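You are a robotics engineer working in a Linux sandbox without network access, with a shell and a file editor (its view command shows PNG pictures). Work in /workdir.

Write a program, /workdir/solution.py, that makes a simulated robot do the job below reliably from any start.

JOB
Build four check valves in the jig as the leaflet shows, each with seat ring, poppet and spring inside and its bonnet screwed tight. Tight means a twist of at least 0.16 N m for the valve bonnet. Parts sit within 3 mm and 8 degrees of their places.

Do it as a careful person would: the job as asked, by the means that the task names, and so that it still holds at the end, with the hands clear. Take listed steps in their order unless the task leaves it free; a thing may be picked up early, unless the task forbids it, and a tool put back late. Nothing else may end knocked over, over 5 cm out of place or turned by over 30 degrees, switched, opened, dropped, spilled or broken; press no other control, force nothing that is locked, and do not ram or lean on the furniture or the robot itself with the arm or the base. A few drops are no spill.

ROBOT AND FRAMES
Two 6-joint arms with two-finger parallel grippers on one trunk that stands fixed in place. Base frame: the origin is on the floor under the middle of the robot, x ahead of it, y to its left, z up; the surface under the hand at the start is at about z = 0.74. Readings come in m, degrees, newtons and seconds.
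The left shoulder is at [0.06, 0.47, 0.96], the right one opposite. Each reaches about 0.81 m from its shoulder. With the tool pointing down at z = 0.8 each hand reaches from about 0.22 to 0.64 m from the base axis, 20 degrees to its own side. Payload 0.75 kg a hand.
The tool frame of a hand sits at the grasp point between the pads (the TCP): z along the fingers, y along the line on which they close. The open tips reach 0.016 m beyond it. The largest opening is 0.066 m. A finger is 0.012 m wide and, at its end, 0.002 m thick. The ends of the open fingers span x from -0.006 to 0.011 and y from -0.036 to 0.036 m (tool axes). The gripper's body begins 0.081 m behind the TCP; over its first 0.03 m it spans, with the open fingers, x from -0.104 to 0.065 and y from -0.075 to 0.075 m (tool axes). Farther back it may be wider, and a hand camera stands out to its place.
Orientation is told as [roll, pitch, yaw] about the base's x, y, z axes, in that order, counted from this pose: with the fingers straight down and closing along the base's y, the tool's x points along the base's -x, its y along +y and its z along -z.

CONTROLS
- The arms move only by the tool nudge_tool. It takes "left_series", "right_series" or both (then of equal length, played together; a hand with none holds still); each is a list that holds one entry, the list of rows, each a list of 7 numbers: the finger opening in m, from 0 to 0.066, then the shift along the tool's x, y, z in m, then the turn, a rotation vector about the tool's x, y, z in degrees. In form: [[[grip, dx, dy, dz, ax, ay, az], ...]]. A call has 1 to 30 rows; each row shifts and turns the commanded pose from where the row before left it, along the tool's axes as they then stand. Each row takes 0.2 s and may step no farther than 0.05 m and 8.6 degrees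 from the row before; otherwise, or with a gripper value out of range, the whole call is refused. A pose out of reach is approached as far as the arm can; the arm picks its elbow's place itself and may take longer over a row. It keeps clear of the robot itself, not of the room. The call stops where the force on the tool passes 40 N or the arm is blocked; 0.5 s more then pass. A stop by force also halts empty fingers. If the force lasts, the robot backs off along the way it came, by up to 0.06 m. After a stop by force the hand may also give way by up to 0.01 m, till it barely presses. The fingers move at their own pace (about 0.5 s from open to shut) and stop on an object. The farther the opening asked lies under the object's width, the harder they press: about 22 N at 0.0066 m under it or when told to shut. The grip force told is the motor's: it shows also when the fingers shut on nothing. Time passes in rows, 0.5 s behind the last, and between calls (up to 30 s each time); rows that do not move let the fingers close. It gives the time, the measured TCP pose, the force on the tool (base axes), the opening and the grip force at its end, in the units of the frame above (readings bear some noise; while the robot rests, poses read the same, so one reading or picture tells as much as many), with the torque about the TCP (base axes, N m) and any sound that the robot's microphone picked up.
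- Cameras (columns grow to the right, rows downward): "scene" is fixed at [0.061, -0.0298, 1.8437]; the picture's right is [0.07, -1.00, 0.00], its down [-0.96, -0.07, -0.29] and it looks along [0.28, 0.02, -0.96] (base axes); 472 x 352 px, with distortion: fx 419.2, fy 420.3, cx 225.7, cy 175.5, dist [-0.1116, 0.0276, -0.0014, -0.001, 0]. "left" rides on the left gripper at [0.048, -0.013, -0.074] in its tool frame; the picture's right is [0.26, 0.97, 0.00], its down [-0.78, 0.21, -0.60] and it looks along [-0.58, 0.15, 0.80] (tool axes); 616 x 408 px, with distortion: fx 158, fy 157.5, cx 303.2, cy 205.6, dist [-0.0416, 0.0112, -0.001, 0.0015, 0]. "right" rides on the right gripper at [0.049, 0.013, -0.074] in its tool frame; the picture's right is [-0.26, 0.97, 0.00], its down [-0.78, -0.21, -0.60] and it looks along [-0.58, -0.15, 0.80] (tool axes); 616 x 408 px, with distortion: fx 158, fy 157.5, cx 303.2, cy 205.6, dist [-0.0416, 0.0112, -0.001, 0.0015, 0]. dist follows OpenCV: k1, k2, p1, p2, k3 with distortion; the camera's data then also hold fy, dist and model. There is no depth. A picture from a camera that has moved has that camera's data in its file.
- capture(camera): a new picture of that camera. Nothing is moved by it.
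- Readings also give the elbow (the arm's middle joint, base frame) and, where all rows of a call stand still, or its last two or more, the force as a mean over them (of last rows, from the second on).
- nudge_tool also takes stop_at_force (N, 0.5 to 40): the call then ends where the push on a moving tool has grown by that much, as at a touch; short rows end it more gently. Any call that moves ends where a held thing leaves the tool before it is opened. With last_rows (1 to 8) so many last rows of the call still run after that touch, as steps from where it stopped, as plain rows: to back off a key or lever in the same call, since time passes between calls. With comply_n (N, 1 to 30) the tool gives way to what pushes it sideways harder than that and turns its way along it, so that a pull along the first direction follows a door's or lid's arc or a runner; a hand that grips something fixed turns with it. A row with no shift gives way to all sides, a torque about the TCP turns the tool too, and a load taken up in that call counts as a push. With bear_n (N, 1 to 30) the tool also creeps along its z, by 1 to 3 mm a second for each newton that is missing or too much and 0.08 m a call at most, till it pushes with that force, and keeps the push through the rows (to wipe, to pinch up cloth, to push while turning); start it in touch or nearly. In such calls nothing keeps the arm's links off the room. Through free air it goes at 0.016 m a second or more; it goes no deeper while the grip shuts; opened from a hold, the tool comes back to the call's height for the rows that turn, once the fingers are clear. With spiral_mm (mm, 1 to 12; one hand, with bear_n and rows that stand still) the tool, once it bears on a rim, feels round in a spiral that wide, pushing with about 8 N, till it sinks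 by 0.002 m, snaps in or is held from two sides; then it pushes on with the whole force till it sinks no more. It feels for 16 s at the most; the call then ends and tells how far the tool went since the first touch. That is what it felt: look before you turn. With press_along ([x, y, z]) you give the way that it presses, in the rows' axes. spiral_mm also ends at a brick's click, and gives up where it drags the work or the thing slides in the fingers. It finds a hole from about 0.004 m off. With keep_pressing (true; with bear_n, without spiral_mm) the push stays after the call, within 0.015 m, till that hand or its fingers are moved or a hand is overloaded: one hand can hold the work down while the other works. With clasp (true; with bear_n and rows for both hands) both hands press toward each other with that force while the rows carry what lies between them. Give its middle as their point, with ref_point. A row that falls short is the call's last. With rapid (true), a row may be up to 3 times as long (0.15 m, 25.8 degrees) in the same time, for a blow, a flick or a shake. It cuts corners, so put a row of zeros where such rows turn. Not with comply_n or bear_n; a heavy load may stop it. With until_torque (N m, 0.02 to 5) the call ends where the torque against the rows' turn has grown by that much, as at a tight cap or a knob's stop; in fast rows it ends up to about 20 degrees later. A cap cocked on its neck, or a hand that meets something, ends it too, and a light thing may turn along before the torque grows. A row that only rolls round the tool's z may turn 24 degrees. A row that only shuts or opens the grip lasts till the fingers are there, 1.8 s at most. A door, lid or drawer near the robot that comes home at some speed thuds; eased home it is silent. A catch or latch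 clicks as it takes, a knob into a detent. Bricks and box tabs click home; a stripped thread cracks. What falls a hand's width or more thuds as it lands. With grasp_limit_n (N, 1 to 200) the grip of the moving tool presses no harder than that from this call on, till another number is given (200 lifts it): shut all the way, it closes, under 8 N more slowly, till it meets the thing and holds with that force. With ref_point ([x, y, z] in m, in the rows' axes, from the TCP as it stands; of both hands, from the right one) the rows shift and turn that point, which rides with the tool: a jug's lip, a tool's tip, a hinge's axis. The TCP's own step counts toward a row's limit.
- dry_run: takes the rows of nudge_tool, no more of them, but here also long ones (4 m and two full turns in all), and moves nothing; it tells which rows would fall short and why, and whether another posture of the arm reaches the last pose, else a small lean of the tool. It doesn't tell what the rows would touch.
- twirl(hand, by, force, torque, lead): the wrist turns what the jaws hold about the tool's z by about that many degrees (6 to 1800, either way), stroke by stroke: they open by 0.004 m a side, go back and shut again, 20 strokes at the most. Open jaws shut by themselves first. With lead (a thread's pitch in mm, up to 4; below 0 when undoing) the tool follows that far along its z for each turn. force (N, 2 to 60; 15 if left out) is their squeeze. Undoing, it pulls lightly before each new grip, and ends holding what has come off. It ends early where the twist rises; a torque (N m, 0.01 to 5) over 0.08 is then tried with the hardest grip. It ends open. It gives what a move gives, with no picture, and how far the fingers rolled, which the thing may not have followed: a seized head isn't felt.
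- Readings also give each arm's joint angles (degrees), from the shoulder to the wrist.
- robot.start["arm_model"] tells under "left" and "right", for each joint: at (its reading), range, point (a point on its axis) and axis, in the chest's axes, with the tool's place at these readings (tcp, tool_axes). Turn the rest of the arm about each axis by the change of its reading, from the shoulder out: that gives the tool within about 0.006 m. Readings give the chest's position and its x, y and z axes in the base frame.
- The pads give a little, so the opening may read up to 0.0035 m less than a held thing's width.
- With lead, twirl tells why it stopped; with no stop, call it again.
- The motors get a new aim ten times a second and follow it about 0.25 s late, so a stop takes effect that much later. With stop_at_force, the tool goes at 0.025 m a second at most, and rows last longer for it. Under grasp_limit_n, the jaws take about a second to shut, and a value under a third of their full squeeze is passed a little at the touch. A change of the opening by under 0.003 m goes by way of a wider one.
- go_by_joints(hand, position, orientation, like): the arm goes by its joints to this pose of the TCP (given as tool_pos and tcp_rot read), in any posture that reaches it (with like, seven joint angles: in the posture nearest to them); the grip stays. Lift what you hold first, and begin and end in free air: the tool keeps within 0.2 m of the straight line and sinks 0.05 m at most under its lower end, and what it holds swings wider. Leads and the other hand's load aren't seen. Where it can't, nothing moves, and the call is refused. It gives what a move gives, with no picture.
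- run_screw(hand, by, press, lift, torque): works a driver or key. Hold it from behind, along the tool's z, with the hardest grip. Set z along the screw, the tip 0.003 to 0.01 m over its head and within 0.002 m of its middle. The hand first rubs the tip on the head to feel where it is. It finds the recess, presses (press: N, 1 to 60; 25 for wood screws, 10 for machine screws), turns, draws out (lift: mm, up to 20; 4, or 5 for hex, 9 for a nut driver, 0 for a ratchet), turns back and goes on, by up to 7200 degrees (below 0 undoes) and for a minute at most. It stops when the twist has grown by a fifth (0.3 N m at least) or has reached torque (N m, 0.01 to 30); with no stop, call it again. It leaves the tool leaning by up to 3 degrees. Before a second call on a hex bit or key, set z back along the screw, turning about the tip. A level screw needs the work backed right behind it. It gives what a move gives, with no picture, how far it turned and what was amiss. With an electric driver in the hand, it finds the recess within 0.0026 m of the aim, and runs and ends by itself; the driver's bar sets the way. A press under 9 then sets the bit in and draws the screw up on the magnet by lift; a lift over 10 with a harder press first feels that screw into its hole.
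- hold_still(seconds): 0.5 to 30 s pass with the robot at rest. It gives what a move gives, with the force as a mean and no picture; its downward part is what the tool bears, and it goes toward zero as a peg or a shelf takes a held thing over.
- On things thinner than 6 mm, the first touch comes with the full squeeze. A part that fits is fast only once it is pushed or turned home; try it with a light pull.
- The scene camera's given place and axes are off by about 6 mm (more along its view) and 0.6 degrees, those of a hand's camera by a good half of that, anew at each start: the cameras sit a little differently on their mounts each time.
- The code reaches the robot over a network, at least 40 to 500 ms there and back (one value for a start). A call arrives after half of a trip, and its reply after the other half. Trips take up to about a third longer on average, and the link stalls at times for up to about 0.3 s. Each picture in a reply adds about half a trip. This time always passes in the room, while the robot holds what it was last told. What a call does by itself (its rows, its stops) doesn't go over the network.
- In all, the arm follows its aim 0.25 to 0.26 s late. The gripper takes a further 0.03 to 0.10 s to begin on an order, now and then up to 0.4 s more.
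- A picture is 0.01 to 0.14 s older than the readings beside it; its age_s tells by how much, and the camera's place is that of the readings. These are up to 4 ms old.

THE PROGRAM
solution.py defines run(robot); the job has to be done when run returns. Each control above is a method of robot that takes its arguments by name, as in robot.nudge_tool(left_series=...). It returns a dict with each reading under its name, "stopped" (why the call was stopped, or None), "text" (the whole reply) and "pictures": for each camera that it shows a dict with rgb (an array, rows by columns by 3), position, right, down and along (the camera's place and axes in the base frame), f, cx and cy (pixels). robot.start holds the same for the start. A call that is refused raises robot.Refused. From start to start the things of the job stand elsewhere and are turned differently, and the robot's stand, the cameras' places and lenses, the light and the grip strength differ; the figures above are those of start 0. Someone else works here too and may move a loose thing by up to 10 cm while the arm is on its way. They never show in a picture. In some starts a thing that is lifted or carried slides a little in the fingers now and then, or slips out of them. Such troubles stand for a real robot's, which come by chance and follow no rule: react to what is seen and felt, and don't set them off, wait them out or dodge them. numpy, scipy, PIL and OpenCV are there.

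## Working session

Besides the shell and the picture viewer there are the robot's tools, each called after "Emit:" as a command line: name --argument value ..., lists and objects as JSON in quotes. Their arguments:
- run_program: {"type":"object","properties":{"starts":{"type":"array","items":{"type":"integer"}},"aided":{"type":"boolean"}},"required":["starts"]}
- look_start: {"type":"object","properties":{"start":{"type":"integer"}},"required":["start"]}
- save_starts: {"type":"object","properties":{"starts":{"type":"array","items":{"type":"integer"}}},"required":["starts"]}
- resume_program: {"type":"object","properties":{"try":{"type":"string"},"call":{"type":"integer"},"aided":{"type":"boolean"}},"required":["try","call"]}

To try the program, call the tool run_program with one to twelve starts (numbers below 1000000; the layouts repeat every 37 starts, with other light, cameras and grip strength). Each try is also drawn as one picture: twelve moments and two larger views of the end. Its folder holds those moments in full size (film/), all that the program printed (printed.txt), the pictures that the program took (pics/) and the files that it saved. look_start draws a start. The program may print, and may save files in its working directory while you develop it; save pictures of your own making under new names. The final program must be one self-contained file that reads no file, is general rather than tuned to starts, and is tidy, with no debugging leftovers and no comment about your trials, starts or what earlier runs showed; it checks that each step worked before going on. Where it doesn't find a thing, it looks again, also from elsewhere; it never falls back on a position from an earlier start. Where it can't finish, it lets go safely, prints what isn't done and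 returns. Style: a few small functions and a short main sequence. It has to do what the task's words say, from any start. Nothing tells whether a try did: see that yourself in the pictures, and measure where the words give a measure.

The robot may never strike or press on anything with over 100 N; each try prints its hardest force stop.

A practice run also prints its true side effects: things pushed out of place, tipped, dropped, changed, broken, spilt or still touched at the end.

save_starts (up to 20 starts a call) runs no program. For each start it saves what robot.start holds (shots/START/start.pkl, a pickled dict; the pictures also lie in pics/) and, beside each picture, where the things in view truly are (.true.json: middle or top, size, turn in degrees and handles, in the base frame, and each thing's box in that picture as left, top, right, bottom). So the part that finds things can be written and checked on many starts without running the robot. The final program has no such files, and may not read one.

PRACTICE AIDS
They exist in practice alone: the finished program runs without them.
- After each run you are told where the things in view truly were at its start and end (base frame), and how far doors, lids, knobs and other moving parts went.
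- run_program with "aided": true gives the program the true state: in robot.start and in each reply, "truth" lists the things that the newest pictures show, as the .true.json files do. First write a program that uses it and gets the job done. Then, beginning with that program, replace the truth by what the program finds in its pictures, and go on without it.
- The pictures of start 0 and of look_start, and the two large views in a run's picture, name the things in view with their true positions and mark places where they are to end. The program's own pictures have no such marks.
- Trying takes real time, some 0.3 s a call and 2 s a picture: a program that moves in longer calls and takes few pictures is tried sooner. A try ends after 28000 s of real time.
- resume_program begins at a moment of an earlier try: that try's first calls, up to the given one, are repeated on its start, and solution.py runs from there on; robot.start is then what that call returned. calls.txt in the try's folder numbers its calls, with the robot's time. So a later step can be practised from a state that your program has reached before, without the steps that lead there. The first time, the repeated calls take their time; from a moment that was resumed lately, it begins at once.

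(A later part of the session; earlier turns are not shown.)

View /workdir/v/a.png

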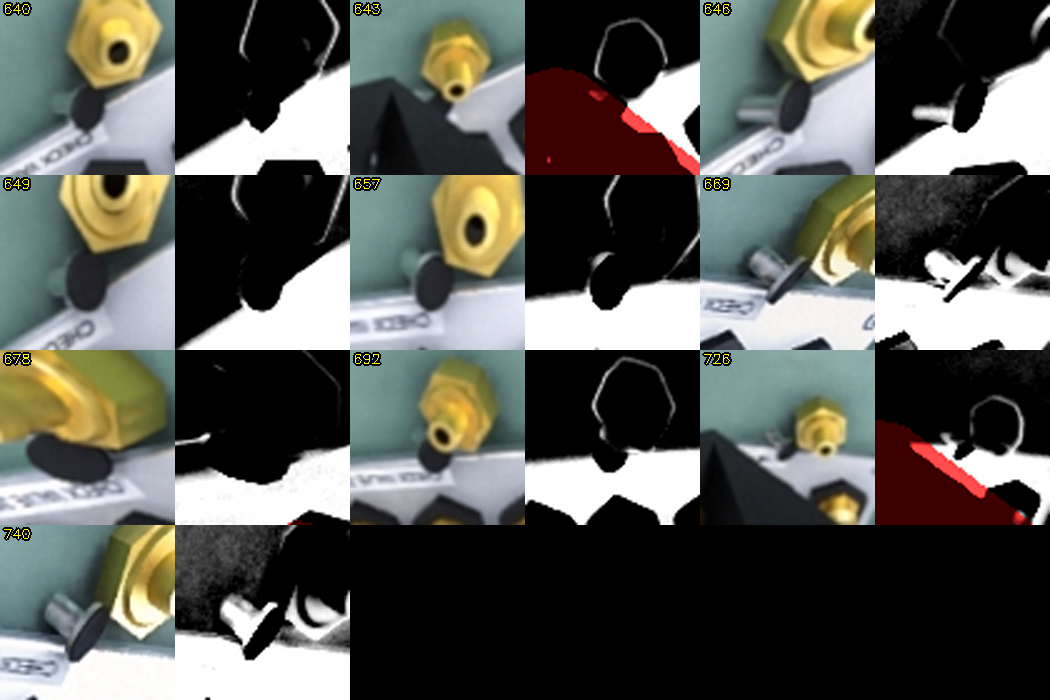

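```bash
cd /workdir && cat x.py mk.sh && wc src/*.py logwrap.py && ls
```

```text
CAP=10; LIMIT=3400
#!/bin/bash
# mk.sh [run step]: development build, optionally resuming at a step of an earlier run
cd /workdir; cat src/[a-y]_*.py > solution.py
if [ -n "$1" ]; then python - "$1" "$2" <<'P'
import sys,pickle,base64
L=pickle.load(open(sys.argv[1]+'/log.pkl','rb'))
c=[r['note'] for n,k,r in L if n=='note' and r['note'][:2]==('checkpoint',sys.argv[2])][-1]
open('solution.py','a').write('\nSTATE=%r\nSKIP=%r\nBASE=%d\n'%(base64.b64encode(c[3]).decode(),c[1],c[2])); print('resume at call',c[2])
P
fi
[ -n "$EXP" ] && cat $EXP >> solution.py
cat logwrap.py >> solution.py
  121   569  4235 src/a_geometry.py
  123   921  6729 src/b_view.py
  231  1405 11845 src/c_hand.py
  140   932  7242 src/d_calibrate.py
  231  1762 12632 src/e_parts.py
  182  1472 11039 src/f_bench.py
  703  4299 33081 src/g_steps.py
  124  1089  9329 logwrap.py
 1855 12449 96132 total
armdev.py
base.py
devlib.py
devlib_old.py
ds.py
e1.py
e10.py
e11.py
e12.py
e13.py
e14.py
e2.py
e3.py
e39.py
e4.py
e5.py
e6.py
e7.py
e8.py
e9.py
ed.py
fitbox.py
kin.py
lay12.pkl
lib.py
logwrap.py
logwrap_old.py
mk.sh
mkx.py
o1.txt
o2.txt
pics
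plot.py
runs
shots
show.py
solution.py
src
src_old
st015.txt
start0
state.py
sv12.pkl
t1.pkl
t1.py
t10.py
t100.py
t101.py
t102.py
t103.py
t104.py
t105.py
t106.py
t107.py
t108.py
t109.py
t11.py
t110.py
t111.py
t12.py
t120.py
t121.py
t122.py
t123.py
t124.py
t13.py
t130.py
t131.py
t132.py
t133.py
t134.py
t135.py
t136.py
t137.py
t138.py
t139.py
t14.py
t140.py
t141.py
t15.py
t16.py
t17.py
t18.py
t19.py
t2.pkl
t2.py
t20.pkl
t20.py
t21.py
t22.py
t23.py
t24.py
t25.py
t26.py
t27.py
t28.py
t29.py
t3.py
t30.py
t31.py
t32.py
t33.py
t34.py
t35.py
t36.py
t37.py
t4.pkl
t4.py
t40.py
t41.py
t42.py
t43.py
t44.py
t45.py
t46.py
t47.py
t48.py
t49.py
t5.py
t50.py
t51.py
t52.py
t53.py
t54.py
t55.py
t56.py
t6.py
t60.py
t61.py
t62.py
t63.py
t64.py
t65.py
t66.py
t67.py
t68.py
t69.py
t7.py
t70.py
t71.py
t72.py
t73.py
t74.py
t75.py
t76.py
t77.py
t78.py
t79.py
t8.py
t80.py
t81.py
t82.py
t83.py
t84.py
t85.pkl
t85.py
t86.py
t87.py
t88.py
t89.py
t9.py
t90.py
t91.py
t92.py
t93.py
t94.py
t95.py
t96.py
t97.py
t98.py
t99.py
up.py
v
vis.py
x.py
xa.py
xb.py
xc.py
xd.py
```

```bash
cd /workdir && cat src/a_*.py src/b_*.py
```

```text
import contextlib
import itertools

import cv2
import numpy as np
from scipy.spatial.transform import Rotation

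MM = 1e-3
UP = np.array([0.0, 0.0, 1.0])
TABLE = 0.74
SHOULDER = {"left": np.array([0.06, 0.47, 0.96]), "right": np.array([0.06, -0.47, 0.96])}
UPPER_ARM, ELBOW_BEND, FOREARM, WRIST = np.hypot(0.06, 0.3), np.arctan2(0.06, 0.3), 0.3, 0.1994
FINGERS_DOWN = np.diag([-1.0, 1.0, -1.0])


class Stuck(Exception):
    """A step that could not be done."""


class Mishap(Exception):
    """Something went otherwise than planned, so the step is begun again."""


class Stopped(Mishap):
    """The robot ended a move early."""


# ---------------------------------------------------------------- geometry

def frame(position=(0, 0, 0), turn=(0, 0, 0)):
    """A 4 x 4 pose from a position and a rotation vector."""
    pose = np.eye(4)
    pose[:3, :3], pose[:3, 3] = cv2.Rodrigues(np.array(turn, float))[0], position
    return pose


def vector(pose):
    return np.r_[pose[:3, 3], Rotation.from_matrix(pose[:3, :3]).as_rotvec()]


def at(pose, points):
    return np.asarray(points) @ pose[:3, :3].T + pose[:3, 3]


inv = np.linalg.inv
norm = np.linalg.norm


def unit(v):
    return v / np.maximum(norm(v, axis=-1, keepdims=True), 1e-12)


def apart_by(a, b):
    """The level distance between two points."""
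    return norm(a[:2] - b[:2])


def between(a, b, metres, degrees, least=1):
    """Poses from a (left out) to b in even steps no longer than given."""
    d = vector(inv(a) @ b)
    n = int(max(least, np.ceil(norm(d[:3]) / metres), np.ceil(np.degrees(norm(d[3:])) / degrees)))
    return [a @ frame(d[:3] * k / n, d[3:] * k / n) for k in range(1, n + 1)]


def box_points(x, y, z, step):
    """A grid of points in a box whose bounds are given in mm."""
    axes = [np.linspace(a, b, 1 + int(np.ceil(abs(b - a) / step))) for a, b in (x, y, z)]
    return np.stack(np.meshgrid(*axes), -1).reshape(-1, 3) * MM


def leaning(position, lean, heading):
    """A tool pose with level closing line whose fingers lean out towards heading (degrees)."""
    return frame(position, np.radians(heading) * UP) @ frame(turn=[0, np.radians(180 - lean), 0])


def yaw_of(pose):
    return np.degrees(np.arctan2(pose[1, 0], pose[0, 0]))


def heading_of(tool):
    return np.degrees(np.arctan2(-tool[0, 1], tool[1, 1]))


def lean_of(tool):
    return np.degrees(np.arctan2(-tool[2, 0], -tool[2, 2]))


def sixth(degrees):
    """The least turn that a six-sided thing cannot tell from this one."""
    return (degrees + 30) % 60 - 30


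def forward(side, joints):
    pose = frame(SHOULDER[side])
    for angle, axis, link in zip(joints, (2, 1, 1, 2, 1, 2), ([0, 0, 0], [0, 0, 0], [0.06, 0, 0.3],
                                                              [0, 0, FOREARM], [0, 0, 0], [0, 0, 0])):
        pose = pose @ frame(link, np.eye(3)[axis] * angle)
    return pose @ frame([0, 0, WRIST])


def inverse(side, pose):
    """The six joint angles, elbow up, that bring the tool to a pose."""
    wrist = pose[:3, 3] - WRIST * pose[:3, 2] - SHOULDER[side]
    out, span, waist = np.hypot(*wrist[:2]), norm(wrist), np.arctan2(wrist[1], wrist[0])
    upper = np.arctan2(out, wrist[2]) - np.arccos(
        np.clip((UPPER_ARM ** 2 + span ** 2 - FOREARM ** 2) / (2 * UPPER_ARM * span), -1, 1))
    fore = np.arctan2(out - UPPER_ARM * np.sin(upper), wrist[2] - UPPER_ARM * np.cos(upper))
    rest = frame(turn=[0, -fore, 0]) @ frame(turn=-waist * UP) @ pose
    return np.array([waist, upper - ELBOW_BEND, fore - upper + ELBOW_BEND, np.arctan2(rest[1, 2], rest[0, 2]),
                     np.arccos(rest[2, 2]), np.arctan2(rest[2, 1], -rest[2, 0])])


def least_squares(errors, x, spread, prior=0, scale=None, rounds=3):
    """Gauss-Newton with a normal prior; errors beyond scale count less. Gives x and its information."""
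    for _ in range(rounds):
        e = errors(x)
        slope = np.array([(errors(x + d) - e) / 1e-6 for d in np.eye(len(x)) * 1e-6])
        weighted = slope if scale is None else slope / (1 + (e / scale) ** 2)
        information = weighted @ slope.T + np.diag(np.power(spread, -2.0))
        x = x - np.linalg.solve(information, weighted @ e + (x - prior) / np.square(spread))
    return x, information


# ---------------------------------------------------------------- pictures and edge models

class View:
    """A hand camera's picture, the camera's pose, and the pixels that show nothing useful."""

    def __init__(self, picture, pose):
        self.rgb, self.pose = picture["rgb"].astype(np.float32), pose
        self.focal = np.array([picture["f"], picture["fy"]])
        self.centre = np.array([picture["cx"], picture["cy"]])
        self.lens = np.array(picture["dist"], float)
        self.hidden = np.zeros(self.rgb.shape[:2], np.uint8)

    def pixel(self, points, pose=None):
        """Where points show that are given in the world, or in a frame with this pose in the camera's."""
        p = at(inv(self.pose) if pose is None else pose, points)
        x, y = np.moveaxis(np.clip(p[..., :2] / np.maximum(p[..., 2:], MM), -3, 3), -1, 0)
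        (k1, k2, p1, p2), r = self.lens[:4], x * x + y * y
        bend = 1 + k1 * r + k2 * r * r
        return self.centre + self.focal * np.stack([x * bend + 2 * p1 * x * y + p2 * (r + 2 * x * x),
                                                    y * bend + 2 * p2 * x * y + p1 * (r + 2 * y * y)], -1)

    def shows(self, pixels):
        i = np.round(pixels).astype(int)
        inside = np.clip(i, 3, np.array(self.hidden.shape[::-1]) - 4)
        return (i == inside).all(-1) & (self.hidden[inside[..., 1], inside[..., 0]] == 0)

    def hide(self, points, pose=None, margin=2):
        hull = cv2.convexHull(np.round(self.pixel(points, pose)).astype(np.int32))
        cv2.fillConvexPoly(self.hidden, hull, 1)
        cv2.polylines(self.hidden, [hull], True, 1, 2 * margin + 1)

    def normals(self, edges, pose):
        """The pixels of edge points and the outward direction across the edge at each."""
        pixels = self.pixel(edges[:, :3], pose)
        along = unit(self.pixel(edges[:, :3] + 1e-4 * edges[:, 3:6], pose) - pixels)
        outward = self.pixel(edges[:, :3] + 1e-4 * edges[:, 6:9], pose) - pixels
        across = np.c_[along[:, 1], -along[:, 0]]
        return pixels, across * np.where((outward * across).sum(1) < 0, -1, 1)[:, None]


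def sample(image, pixels):
    pixels = pixels.astype(np.float32)
    return cv2.remap(image, pixels[..., 0], pixels[..., 1], cv2.INTER_CUBIC, borderMode=cv2.BORDER_REPLICATE)


def steps_across(image, pixels, across, reach):
    """Offsets up to reach pixels along each direction, and the image's rise (or change of colour) there.

    Steps are placed in linear light, where blur does not shift them, and sized in grey levels."""
    offsets = np.arange(-reach - 1, reach + 1.1, 0.5)
    light = sample(image ** 2.2, pixels[:, None] + across[:, None] * offsets[:, None])
    level = np.maximum(light.mean(1, keepdims=True), 20 ** 2.2)
    rise = (light[:, 2:] - light[:, :-2]) / (2.2 * level ** (1.2 / 2.2))
    return offsets[1:-1], rise if image.ndim == 2 else norm(rise, axis=2)


def nearest_step(offsets, strength):
    """For each line the offset and strength of the strongest step, near ones preferred."""
    before, here, after = strength[:, :-2], strength[:, 1:-1], strength[:, 2:]
    peaks = here * (here >= before) * (here >= after)
    k = np.arange(len(here)), np.argmax(peaks * np.exp(-(offsets[1:-1] / offsets[-2]) ** 2), 1)
    fine = (before[k] - after[k]) / np.minimum(before[k] - 2 * here[k] + after[k], -1e-6)
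    return offsets[1:-1][k[1]] + np.clip(fine / 4, -0.25, 0.25), peaks[k]


def line(a, b, outward, count):
    """Edge points (place, direction, outward side) on a straight edge given in mm."""
    a, b = np.array(a) * MM, np.array(b) * MM
    return np.c_[np.linspace(a, b, count), np.tile(np.r_[unit(b - a), outward], (count, 1))]


class Shape:
    """A solid of round (48-sided) and six-sided pieces; each is a loop of (radius, height) in mm."""

    def __init__(self, *pieces):
        self.edges = np.vstack([self.edges_of(sides, np.array(loop) * MM) for sides, loop in pieces])
        self.points = self.edges[:, :3]
        self.sections = []
        for sides, loop in pieces:
            section = np.zeros((260, 160), np.uint8)
            cv2.fillPoly(section, [np.round(np.array(loop) * 64).astype(np.int32)], 1, shift=4)
            self.sections.append((sides, cv2.erode(section, np.ones((3, 3))) > 0))

    @staticmethod
    def edges_of(sides, loop):
        """Rows of place, direction, the two faces' normals and kind (0 smooth, 1 ridge, 2 groove)."""
        angle = np.arange(sides) * 2 * np.pi / sides
        out, round_ = np.c_[np.cos(angle), np.sin(angle), 0 * angle], np.c_[-np.sin(angle), np.cos(angle), 0 * angle]
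        half, run = np.tan(np.pi / sides), np.roll(loop, -1, 0) - loop
        faces = [dz * out - dr * UP for dr, dz in unit(run)]
        rows = []
        for j, (r, z) in enumerate(loop):
            ridge = run[j - 1, 0] * run[j, 1] > run[j - 1, 1] * run[j, 0]
            for f in (np.linspace(-0.8, 0.8, 8) if sides == 6 else [0]) if r else []:
                rows.append(np.c_[r * (out + f * half * round_) + z * UP, round_, faces[j - 1], faces[j],
                                  np.full(sides, 1 if ridge else 2)])
            count = int(run[j, 1] / (1.3 * MM))
            for f in (np.arange(count) + 0.5) / max(count, 1):
                corner, (r1, z1) = out + half * round_, loop[j] + f * run[j]
                rows.append(np.c_[r1 * corner + z1 * UP, unit(run[j, 0] * corner + run[j, 1] * UP), faces[j],
                                  np.roll(faces[j], -1, 0), np.full(sides, sides == 6)])
        return np.vstack(rows)

    def blocks(self, points, direction):
        """Which rays from these points along these directions run into the solid."""
        p = points[:, None] + unit(direction)[:, None] * (np.arange(1, 60, 1.3) * MM)[:, None]
        x, y, row = np.abs(p[..., 0]), np.abs(p[..., 1]), np.clip(p[..., 2] * 4000 + 0.5, -1, 259).astype(int)
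        hit = np.zeros(len(points), bool)
        for sides, section in self.sections:
            radius = np.maximum(x, 0.5 * x + 0.866 * y) if sides == 6 else np.hypot(x, y)
            hit |= (section[row, np.minimum(radius * 4000 + 0.5, 159).astype(int)] & (p[..., 2] > 0)).any(1)
        return hit

    def seen_from(self, eye):
        """The edges in sight (place, direction, outward side), and which of them lie on the outline."""
        e = self.edges
        first, second = (((eye - e[:, :3]) * e[:, k:k + 3]).sum(1) > 0 for k in (6, 9))
        keep = np.where(first ^ second, e[:, 12] < 2, first & (e[:, 12] > 0))
        keep[keep] = ~self.blocks(e[keep, :3], eye - e[keep, :3])
        e, rim = e[keep], (first ^ second)[keep]
        return np.c_[e[:, :6], e[:, 6:9] + e[:, 9:12]], rim & ~self.blocks(e[:, :3], e[:, :3] - eye)
```

```bash
cd /workdir && cat src/c_*.py src/e_*.py
```

```text
# ---------------------------------------------------------------- the arms

OPEN = 0.066
FINGER_EDGES = np.vstack([line((-2, 0.4, 13), (-23.4, 6.3, -46), (-1, 0, 0), 30),
                          line((0, 0.1, 16), (7, 0.1, 16), (0, 0, 1), 6),
                          line((9.2, 3.9, 13), (18, 22.2, -30), (1, 1, 0), 26),
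                          line((8.6, 4.9, -32), (10.3, 5.8, -41), (-1, 0, 0), 5),
                          line((11, 7.2, -54.8), (17, 7.2, -54.8), (0, 0, 1), 6)])
FINGER_BLOCKS = np.array([[(-1, 0, 16), (8.5, 0, 16), (-1, 2.6, 16), (8.6, 2.6, 16),
                           (-25, 6.5, -50), (-25, 30, -50), (20, 6, -42), (20.5, 27.5, -42)],
                          [(20, 6, -41), (20, 31, -41), (28, 7, -48), (28, 34, -48),
                           (-26, 7, -53), (-20, 8, -80), (30, 7, -75), (30, 45, -75)]]) * MM
TIP = np.array([5.5, 0, 16]) * MM
HULL = np.array([(x, y * s, z) for s in (-1, 1)
                 for x, y, z in ((25, 75, -85), (-25, 75, -85), (60, 23, -90), (-108, 21, -90), (0, 0, -200))]) * MM
JOINT_FRICTION = np.radians([0.16, 1.2, 0.33, 0.1, 0.11, 0.1])
JOINT_SAG = np.radians([0, -1.5, -0.4, 0, 0, 0])
JOINT_SLACK = np.radians([0.05, 0.1, 0.2, 0.25, 0.25, 0.3])


def both_fingers(points, opening):
    """Rows that start with a point on one finger, for both fingers at this opening."""
    moved = points + np.eye(points.shape[-1])[1] * opening / 2
    return np.concatenate([moved, moved * np.resize([1, -1, 1], points.shape[-1])])


class Hand:
    """One arm. Its poses are true ones: the readings corrected by what its camera has seen."""

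    def __init__(self, robot, side):
        self.robot, self.side, self.sign = robot, side, 1 if side == "left" else -1
        self.reading, self.grip = robot.start, OPEN
        self.aim = self.read_pose()
        self.told_mount = inv(self.aim) @ self.camera_pose(robot.start["pictures"][side])
        self.mount = frame([0.049, -0.013 * self.sign, -0.074])
        self.mount[:3, :3] = self.told_mount[:3, :3]
        self.bend, self.offset = np.zeros(9), np.eye(4)
        self.load, self.origin, self.adrift, self.misjudged = None, None, False, []
        self.trim, self.posture = np.zeros(6), self.read("joint angles").tolist()

    @staticmethod
    def camera_pose(picture):
        pose = frame(picture["position"])
        pose[:3, :3] = Rotation.from_matrix(np.c_[picture["right"], picture["down"], picture["along"]]).as_matrix()
        return pose

    def read(self, name):
        return np.array(self.reading[f"{self.side}_{name}"])

    def read_pose(self):
        pose = frame(self.read("tool_pos"))
        pose[:3, :3] = Rotation.from_euler("xyz", self.read("tcp_rot"), degrees=True).as_matrix() @ FINGERS_DOWN
        return pose

    def model(self, joints, bend):
        """The tool's pose at these joint readings, given the joints' offsets and the shoulder's."""
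        return self.offset @ frame(bend[6:]) @ forward(self.side, joints + bend[:6])

    def joints_for(self, pose):
        return inverse(self.side, frame(-self.bend[6:]) @ inv(self.offset) @ pose) - self.bend[:6]

    def aim_for(self, joints, sliding=0):
        """The pose to command for these joint angles: it leads them by their sag and, as they slide, by their friction."""
        lead = JOINT_SAG + sliding * JOINT_FRICTION
        lead[1] *= norm((at(forward(self.side, joints), -0.1 * UP) - SHOULDER[self.side])[:2]) / 0.5
        return forward(self.side, joints + lead + self.trim)

    def reaches(self, pose, spare=1.0):
        """Whether the arm gets there, well bent and clear of the trunk; plans keep some room to spare."""
        if norm(pose[:3, 3] - WRIST * pose[:3, 2] - SHOULDER[self.side] - self.bend[6:]) > 0.596 - 0.008 * spare:
            return False
        joints = self.joints_for(pose)
        if pose[0, 3] < 0.4:
            x, _, z = at(forward(self.side, joints), HULL).T
            if np.min(x + 0.3 * np.maximum(z - 0.85, 0)) < 0.165 + 0.012 * spare:
                return False
        joints = np.degrees(joints)
        return (joints[1] < 68.5 - 2 * spare and abs(joints[3]) < 120 - 25 * spare
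                and 8 + 7 * spare < joints[4] < 112 - 12 * spare and abs(joints[5]) < 165 - 10 * spare)

    @property
    def joints(self):
        return inverse(self.side, self.read_pose())

    @property
    def pose(self):
        return self.model(self.joints, self.bend)

    @property
    def width(self):
        return float(self.read("gripper_width"))

    def look(self):
        picture = self.robot.capture(camera=self.side)["pictures"][self.side]
        joints = inverse(self.side, self.camera_pose(picture) @ inv(self.told_mount))
        view = View(picture, self.model(joints, self.bend) @ self.mount)
        view.joints, view.opening = joints, self.width
        self.hide_fingers(view)
        return view

    def hide_fingers(self, view):
        view.hidden[:] = 0
        view.hidden[340:] = 1
        for block in both_fingers(FINGER_BLOCKS, view.opening):
            view.hide(block, inv(self.mount))

    def send(self, aims, rests=0, **options):
        """Step the commanded pose through these aims, then rest for some rows."""
        rows = []
        for aim in aims:
            for pose in between(self.aim, aim, 0.048, 8.4):
                step = vector(inv(self.aim) @ pose)
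                shift, turn = step[:3].round(4), np.degrees(step[3:]).round(2)
                rows.append([self.grip, *shift.tolist(), *turn.tolist()])
                self.aim = self.aim @ frame(shift, np.radians(turn))
        rows += [[self.grip, 0, 0, 0, 0, 0, 0]] * rests
        for k in range(0, len(rows), 30):
            self.reading = self.robot.nudge_tool(**{f"{self.side}_series": [rows[k:k + 30]]}, **options)
            if self.reading["stopped"] or "out of reach" in self.reading["text"]:
                self.aim, self.adrift = self.read_pose(), True
                raise Stopped(self.reading["stopped"] or f"the {self.side} arm fell short")

    def jump(self, pose):
        """Go by the joints through free air, which also tells the commanded pose exactly."""
        self.trim, self.adrift = np.zeros(6), False
        self.aim = self.aim_for(self.joints_for(pose))
        angles = Rotation.from_matrix(self.aim[:3, :3] @ FINGERS_DOWN).as_euler("xyz", degrees=True)
        try:
            self.reading = self.robot.go_by_joints(hand=self.side, position=self.aim[:3, 3].tolist(),
                                                   orientation=angles.tolist(), like=self.posture)
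        except self.robot.Refused:
            self.aim = self.aim_for(self.joints)

    def rise(self, height):
        """Go straight up. After a stop only plain steps are safe, until a jump has told the commanded pose anew."""
        if self.adrift:
            off_trunk = 0 if self.reaches(frame(0.07 * UP) @ self.pose, 0.3) or self.aim[0, 3] > 0.4 else 0.02
            with contextlib.suppress(Stopped):
                self.send(between(self.aim, frame([off_trunk, 0, max(height, 0.06)]) @ self.aim, 0.012, 6))
            self.jump(self.pose)
        else:
            self.steer([self.joints_for(pose) for pose in between(self.pose, frame(height * UP) @ self.pose, 0.008, 6)])

    def steer(self, way, learn=0.5, rests=0, boldness=1, sinking=False, **options):
        """Go through these joint angles, and learn from what is missed at the end."""
        joints, sliding, aims = self.joints, 0, []
        for wanted in way:
            joints, sliding = wanted, np.clip(sliding + (wanted - joints) / JOINT_SLACK, -1, 1)
            sliding[1] = 1 if sinking else sliding[1]
            aims.append(self.aim_for(joints, boldness * sliding))
        self.send(between(self.aim, aims[0], 0.048, 8.4, 4) + aims[1:], rests, **options)
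        if np.abs(joints - self.joints).max() > np.radians(12):
            self.aim, self.adrift = self.read_pose(), True
            raise Mishap(f"the {self.side} arm did not get where it was sent")
        self.trim = np.clip(self.trim + learn * np.clip(joints - self.joints, -0.02, 0.02), -0.03, 0.03)

    def move(self, *goals, pace=0.02, **options):
        """Go straight from goal to goal."""
        if not all(self.reaches(goal, -1) for goal in goals):
            raise Mishap(f"the way is out of the {self.side} arm's reach")
        poses = [pose for a, b in zip((self.pose, *goals), goals) for pose in between(a, b, pace, 6)]
        self.steer([self.joints_for(pose) for pose in poses], **options)
        if self.load and abs(self.width - self.load.width) > 2.5 * MM:
            raise Mishap(f"the {self.load.kind.name} has slid in the fingers")

    def settle(self, goal, level=0.7 * MM, height=1.5 * MM, tries=8):
        """Move until the fingertips are that near to where the goal puts them."""
        for attempt in range(tries):
            self.move(goal, learn=0.3, boldness=1 - 0.03 * attempt)
            miss = at(self.pose, TIP) - at(goal, TIP)
            if norm(miss[:2]) < level and abs(miss[2]) < height:
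                return True
        return False

    def step(self, drop, shift=None):
        """Go down by the shoulder, and shift the fingertips by the wrist; the stiff elbow and waist keep still.

        The wrist heeds a small turn only along with a larger one, so the tool then rolls to and fro."""
        wrist = at(self.aim, -WRIST * UP)
        arm = wrist - SHOULDER[self.side]
        aim = frame(drop * np.r_[arm[:2] * arm[2] / (arm[:2] @ arm[:2]), -1]) @ self.aim
        if shift is None:
            return self.send([aim])
        lever = at(self.aim, TIP) - wrist
        turn = np.cross(lever, np.r_[shift, -shift @ lever[:2] / lever[2]]) / (lever @ lever)
        aim = frame(wrist, turn) @ frame(-wrist) @ aim
        self.send([aim @ frame(turn=np.radians(3) * UP), aim])

    def centre(self, point, target, within):
        """Come down until a point of the tool is as low as a target, and shift it until it is that near."""
        for _ in range(8):
            miss = target - at(self.pose, point)
            if norm(miss[:2]) < within and miss[2] > -MM:
                return
            self.step(np.clip(-miss[2], 0, 3 * MM), 0.8 * miss[:2])

    def sink(self, point, height):
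        """Lower a point of the tool to a height, or until it rests on something."""
        owed, give = 0, 12 * MM * apart_by(at(self.pose, -WRIST * UP), SHOULDER[self.side])
        for _ in range(16):
            before = at(self.pose, point)[2]
            if before < height + 0.7 * MM or owed > give:
                return
            drop = np.clip(before - height - owed, MM, 0.7 * give)
            self.step(drop)
            owed = max(0, owed + drop - before + at(self.pose, point)[2])

    def lower(self, goal, wiggle=False):
        """Go down to a pose by small steps, or until the load rests on something that wiggling does not get it past."""
        def height():
            return at(self.pose, TIP)[2] - at(goal, TIP)[2]
        stalls = 0
        for _ in range(20):
            before = height()
            if before < 0.7 * MM or stalls == 3:
                return
            self.move(frame(max(before - (3 + stalls) * MM, -MM) * UP) @ goal, learn=0, sinking=True)
            if wiggle and stalls and height() > max(before - 0.6 * MM, 2.5 * MM):
                self.wiggle((3 + stalls) * MM)
            stalls = stalls + 1 if height() > before - 0.6 * MM else 0

    def wiggle(self, radius):
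        """Go once round a small level circle, keeping up the downward push."""
        angles = np.linspace(0, 2.5 * np.pi, 11)
        self.send([frame(radius * np.array([np.cos(a), np.sin(a), 0])) @ self.aim for a in angles] + [self.aim])

    def set_grip(self, opening, **options):
        self.grip = float(opening)
        self.send([], 3, **options)


# ---------------------------------------------------------------- the parts, and finding them

def prism(radius, low, high, sides=24):
    """The corners of an upright prism given in mm; radius is the distance of its sides."""
    angle = (np.arange(2 * sides) + 0.5) * 2 * np.pi / sides
    radius = radius / np.cos(np.pi / sides)
    return np.c_[radius * np.cos(angle), radius * np.sin(angle), np.repeat([low, high], sides)] * MM


class Kind:
    """A kind of part. Its patches tell how it shows in its material's map from above and from below. Measures are in mm:

    grip is how high and how wide it is gripped; heights are those of its foot over the nest's floor where it begins to go in,
    where it is past all that it may catch on, where it is let go, and where it then rests. Fallen, it is tilted by one of sprawls (degrees)."""

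    def __init__(self, name, material, grip, heights, sprawls, shape, patches):
        self.name, self.material, self.sprawls, self.shape, self.patches = name, material, sprawls, shape, patches
        self.grip_height, self.grip_width, self.entry, self.inside, self.release, self.seat = np.r_[grip, heights] * MM
        self.six_sided, self.opening = material == "brass", self.grip_width + 12.5 * MM
        self.radius, self.height = norm(shape.points[:, :2], axis=1).max(), shape.points[:, 2].max()


BODY = Kind("body", "brass", (21, 29), (10.4, 6.4, 0, 0), [94],
            Shape((6, [(16, 0), (16, 14), (0, 14), (0, 0)]),
                  (48, [(15, 14), (15, 26), (14.1, 27), (14.1, 38), (13.3, 40), (11.5, 40), (11.5, 14)])),
            [(prism(16, 0, 14, 6), 1, 1), (prism(14.3, 14, 40), 1, 1), (prism(11.5, 40, 40), 1.6, None)])
RING = Kind("seat ring", "white", (5.7, 19.2), (40, 39.45, 36.5, 14), [90],
            Shape((48, [(10.38, 0), (10.38, 6.7), (9.9, 7.2), (6.05, 7.2), (6.05, 0)])),
            [(prism(10.5, 0, 7), 0.2, 1), (prism(10.5, 7, 7), 1, None), (prism(6.1, 7, 7), -0.3, None)])
POPPET = Kind("poppet", "steel", (16, 8.6), (40, 37, 32, 22), [106],
              Shape((48, [(9.4, 0), (10.15, 0.8), (10.15, 5.5), (4.67, 5.5), (4.67, 24), (3.55, 26.4), (0, 26.4), (0, 0)])),
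              [(prism(10, 1.5, 5.4), 1, 1), (prism(4.6, 5, 26), 1, 1), (prism(9.8, 0, 1.5), None, 0)])
SPRING = Kind("spring", "dark", (14, 14.4), (48, 43, 36.5, 28), [90],
              Shape((48, [(7.6, 0), (7.6, 19.6), (5.5, 19.6), (5.5, 0)])),
              [(prism(7.75, 0, 20), 1, 1)])
BONNET = Kind("bonnet", "brass", (13, 33.8), (40, 34.9, 32.5, 33), [90, 112],
              Shape((6, [(17, 0), (17, 22), (0, 22), (0, 0)]),
                    (48, [(15.2, 22), (15.2, 23.5), (13.4, 25.6), (7.3, 25.6), (7.3, 44), (6.9, 46), (4.1, 46), (4.1, 22)])),
              [(prism(17, 0, 22, 6), 1, 1), (prism(7.3, 22, 46), 1, 1), (prism(4.1, 46, 46), 0.3, None)])
KINDS = BODY, RING, POPPET, SPRING, BONNET


class Part:
    """A part and its pose: in the world, or in the tool's frame while it is a hand's load of a certain width."""

    def __init__(self, kind, pose, likeness=1, width=0):
        self.kind, self.pose, self.likeness, self.width = kind, pose, likeness, width

    @property
    def points(self):
        return at(self.pose, self.kind.shape.points)

    @property
    def middle(self):
        return at(self.pose, self.kind.height / 2 * UP)

    @property
    def top(self):
        return np.r_[self.middle[:2], self.points[:, 2].max()]

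    @property
    def tilt(self):
        return np.degrees(np.arccos(np.clip(self.pose[2, 2], -1, 1)))

    @property
    def stands(self):
        return self.tilt < 37

    @property
    def azimuth(self):
        """Where the top of a lying part points, in degrees."""
        return np.degrees(np.arctan2(self.pose[1, 2], self.pose[0, 2]))

    def askew(self, heading):
        """By how many degrees fingers with this heading miss the faces that they are to press on."""
        if self.stands:
            return sixth(heading - yaw_of(self.pose) + 30) * (self.kind is BONNET)
        return (heading - self.azimuth + 45) % 90 - 45

    def hold(self, heading=0):
        """Where the fingertips go and how wide they open to grip it; a lying part is gripped across or by its ends."""
        kind = self.kind
        if self.stands:
            return at(self.pose, kind.grip_height * UP), kind.opening
        if abs(np.cos(np.radians(heading - self.azimuth))) > 0.7:
            return at(self.pose, kind.grip_height * UP) - 4 * MM * UP, 2 * kind.radius + 10 * MM
        return self.middle - 4 * MM * UP, kind.height + 10 * MM


def resting(kind, spot, yaw, tilt=0):
    """The pose of a part that stands or lies on the table with its middle over a spot."""
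    pose = frame(turn=np.radians(yaw) * UP) @ frame(turn=[0, np.radians(tilt), 0]) @ frame(-kind.height / 2 * UP)
    return frame([spot[0], spot[1], TABLE + 2 * MM - at(pose, kind.shape.points)[:, 2].min()]) @ pose


def materials(view):
    """How much each pixel looks like each material, judged against the green of the table."""
    r, g, b = np.moveaxis(view.rgb + 1, 2, 0)
    table = (g > 1.12 * r) & (g > 0.95 * b) & (b > 0.9 * r) & (g > 50) & (view.hidden == 0)
    green = np.median(view.rgb[table], 0) if table.sum() > 500 else np.float32([115, 150, 150])
    r, g, b = np.moveaxis((view.rgb + 1) / green, 2, 0)

    def ramp(value, low, high):
        return np.clip((value - low) / (high - low), 0, 1)
    brass, warm = ramp((r - b) / (r + b), 0.17, 0.35), (r - g) / (r + g)
    shade = ramp(np.abs(b / g - 1), 0.12, 0.04) * ramp(g, 0.25, 0.45)
    return {"brass": brass * (1 + 0.6 * ramp(warm, 0.24, 0.32)), "white": r * (1 - brass),
            "steel": ramp(warm, 0.01, 0.1) * ramp(g, 0.45, 0.65) * (1 - brass),
            "dark": ramp(np.maximum(r * 0.8, b), 0.95, 0.55) * (1 - shade),
            "mat": ramp(np.minimum(r, g) - 1.5 * np.abs(b - g), 0.1, 0.6)}


def table_grid(low, high, height):
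    x, y = np.meshgrid(*(np.arange(a, b, 2 * MM) for a, b in zip(low, high)))
    return np.dstack([x, y, np.full_like(x, height)])


def peaks(likeness, least):
    return (likeness == cv2.dilate(likeness, np.ones((13, 13)))) & (likeness > least)


def match(view, image, kind, pose, reach):
    """Slide a part's look by up to reach pixels over its material's map. Gives the best likeness and pose.

    The fixtures are steel-grey or dark too, so for such parts only the nearest surroundings count."""
    side = 1 if at(inv(pose), view.pose[:3, 3])[2] > kind.height else 2
    patches = [(view.pixel(at(pose, patch[0])), patch[side]) for patch in kind.patches if patch[side] is not None]
    corners = np.vstack([outline for outline, _ in patches])
    margin = 2 + 0.12 * np.ptp(corners, axis=0).min()
    low, high = np.int32(corners.min(0) - margin), np.int32(corners.max(0) + margin + 2)
    if np.mean(view.shows(corners)) < 0.9:
        return 0, pose
    look, far = np.zeros((high - low)[::-1] * 3, np.float32), np.ones((high - low)[::-1] * 3, np.uint8)
    for image_of, outline, value in [(far, corners, 0)] + [(look, *patch) for patch in patches]:
        cv2.fillConvexPoly(image_of, cv2.convexHull(np.int32(((outline - low) * 3 + 1) * 16)), value, shift=4)
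    near = np.float32(cv2.distanceTransform(far, cv2.DIST_L2, 3)[1::3, 1::3] < 3 * margin) if kind in (POPPET, SPRING) else None
    window = cv2.getRectSubPix(image, (high - low + 2 * reach).tolist(), ((low + high - 1) / 2).tolist())
    likeness = cv2.matchTemplate(window, cv2.GaussianBlur(look, (0, 0), 2)[1::3, 1::3], cv2.TM_CCOEFF_NORMED, mask=near)
    _, likeness, _, place = cv2.minMaxLoc(np.where(np.abs(likeness) < 1, likeness, 0))
    middle = at(pose, kind.height / 2 * UP)
    slope = (view.pixel(middle + np.eye(3)[:2] * MM) - view.pixel(middle)) / MM
    return likeness, frame(np.r_[np.linalg.solve(slope.T, np.subtract(place, reach)), 0]) @ pose


def best_match(view, image, kind, spot, tilt):
    """The part, standing or lying with this tilt, that best explains what is seen near a spot."""
    def tried(pose, yaw, reach):
        return match(view, image, kind, resting(kind, at(pose, kind.height / 2 * UP), yaw, tilt), reach) + (yaw,)
    reach = int(kind.height / 3 * view.focal[0] / norm(spot - view.pose[:3, 3])) + 2
    coarse, fine = (range(0, 360, 30), range(-15, 16, 5)) if tilt else ([0], range(0, 60 if kind.six_sided else 1, 10))
    fits = sorted((tried(frame(spot), yaw, reach) for yaw in coarse), key=first)[-5:]
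    _, pose, yaw = max((tried(pose, yaw, reach // 2) for _, pose, yaw in fits), key=first) if tilt else fits[0]
    likeness, pose, _ = max((tried(pose, yaw + more, 2) for more in fine), key=first)
    return Part(kind, pose, likeness + 0.17 * (kind is RING and not tilt) - 0.03 * bool(tilt))


def detect(view, fallen=()):
    """The parts that a view seems to show: standing ones, and lying ones of the kinds that may have fallen."""
    eye, maps, found = view.pose[:3, 3], materials(view), []
    far = 1.4 * (eye[2] - TABLE)
    for kind in KINDS:
        grid = table_grid(np.maximum(eye[:2] - far, (0.2, -0.62)), np.minimum(eye[:2] + far, (0.83, 0.58)),
                          TABLE + kind.height / 2)
        radius, pixels = np.hypot(*np.mgrid[-17:18, -17:18]) * 2 * MM - kind.radius, view.pixel(grid)
        inner, outer = radius < 0, np.abs(radius - 8 * MM) < 5 * MM
        contrast = cv2.filter2D(sample(maps["steel" if kind is RING else kind.material], pixels), -1,
                                inner / inner.sum() - outer / outer.sum())
        spots = peaks(contrast, 0.25 if kind in fallen else 0.3) & view.shows(pixels) & (norm(grid[..., :2] - eye[:2], axis=2) < far)
        for spot, strength in zip(grid[spots], contrast[spots]):
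            for tilt in [0] + kind.sprawls * (kind in fallen):
                found.append(best_match(view, maps[kind.material], kind, spot, tilt))
                found[-1].likeness += min(0, strength - (0.15 if kind is SPRING else 0) - (0.3 if tilt else 0.45))
    return [part for part in found if part.likeness > 0.55]


def first(row):
    return row[0]


def apart(found):
    """Of parts found at one place, keep the likeliest; and put the likeliest first."""
    kept = []
    for part in sorted(found, key=lambda part: -part.likeness):
        if all(apart_by(part.middle, other.middle) > 24 * MM for other in kept):
            kept.append(part)
    return kept


def track(view, kind, pose, spread, covers=(), reaches=(3, 2, 1.5)):
    """Refine a part's pose by those of its edges that the covers (shape, pose) leave in sight.

    spread is its doubt in its own axes (mm, degrees). Gives the pose and the share of edges found."""
    middle = frame(kind.grip_height * UP)

    def placed(x):
        return pose @ middle @ frame(x[:3], x[3:]) @ inv(middle)

    def edges_at(seen):
        edges, outline = kind.shape.seen_from(inv(seen)[:3, 3])
        edges = edges[view.shows(view.pixel(edges[:, :3], seen)) & (outline | (kind is not SPRING))]
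        for shape, place in covers:
            points = at(inv(place) @ view.pose @ seen, edges[:, :3])
            edges = edges[~shape.blocks(points, at(inv(place), view.pose[:3, 3]) - points)]
        return edges
    x, _, share = follow(view, view.rgb, edges_at, lambda x: inv(view.pose) @ placed(x),
                         0.3 * np.r_[np.multiply(spread[:3], MM), np.radians(spread[3:])] + 1e-6, reaches, 14)
    return placed(x), share


def best_shifted(view, kind, pose, shifts):
    """Of a pose shifted in these ways, the one whose edges fall on the strongest steps of colour."""
    seen = inv(view.pose) @ pose
    edges, outline = kind.shape.seen_from(inv(seen)[:3, 3])
    edges = edges[outline | (kind is not SPRING)]
    across, pixels = view.normals(edges, seen)[1], view.pixel(at(pose, edges[:, :3]) + shifts[:, None])
    steps = norm(sample(view.rgb, pixels + 0.7 * across) - sample(view.rgb, pixels - 0.7 * across), axis=2)
    score = np.sum(np.minimum(steps / 50, 1) * view.shows(pixels), 1) / (view.shows(pixels).sum(1) + 5)
    return frame(shifts[np.argmax(score - 12 * norm(shifts, axis=1))]) @ pose


def locate(view, kind, guesses, spread, covers=()):
    """Track a part from several guesses. Gives the fit that finds most of its edges, near the first guess if as good."""
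    fits = [track(view, kind, guess, spread, covers) for guess in guesses]
    return max(fits, key=lambda fit: fit[1] - 15 * norm(fit[0][:3, 3] - guesses[0][:3, 3]))


def turned(kind, pose):
    """A pose, and for a six-sided part the other ways that it may be turned."""
    return [pose @ frame(turn=yaw * UP) for yaw in np.radians(range(0, 60 if kind.six_sided else 1, 12))]
```

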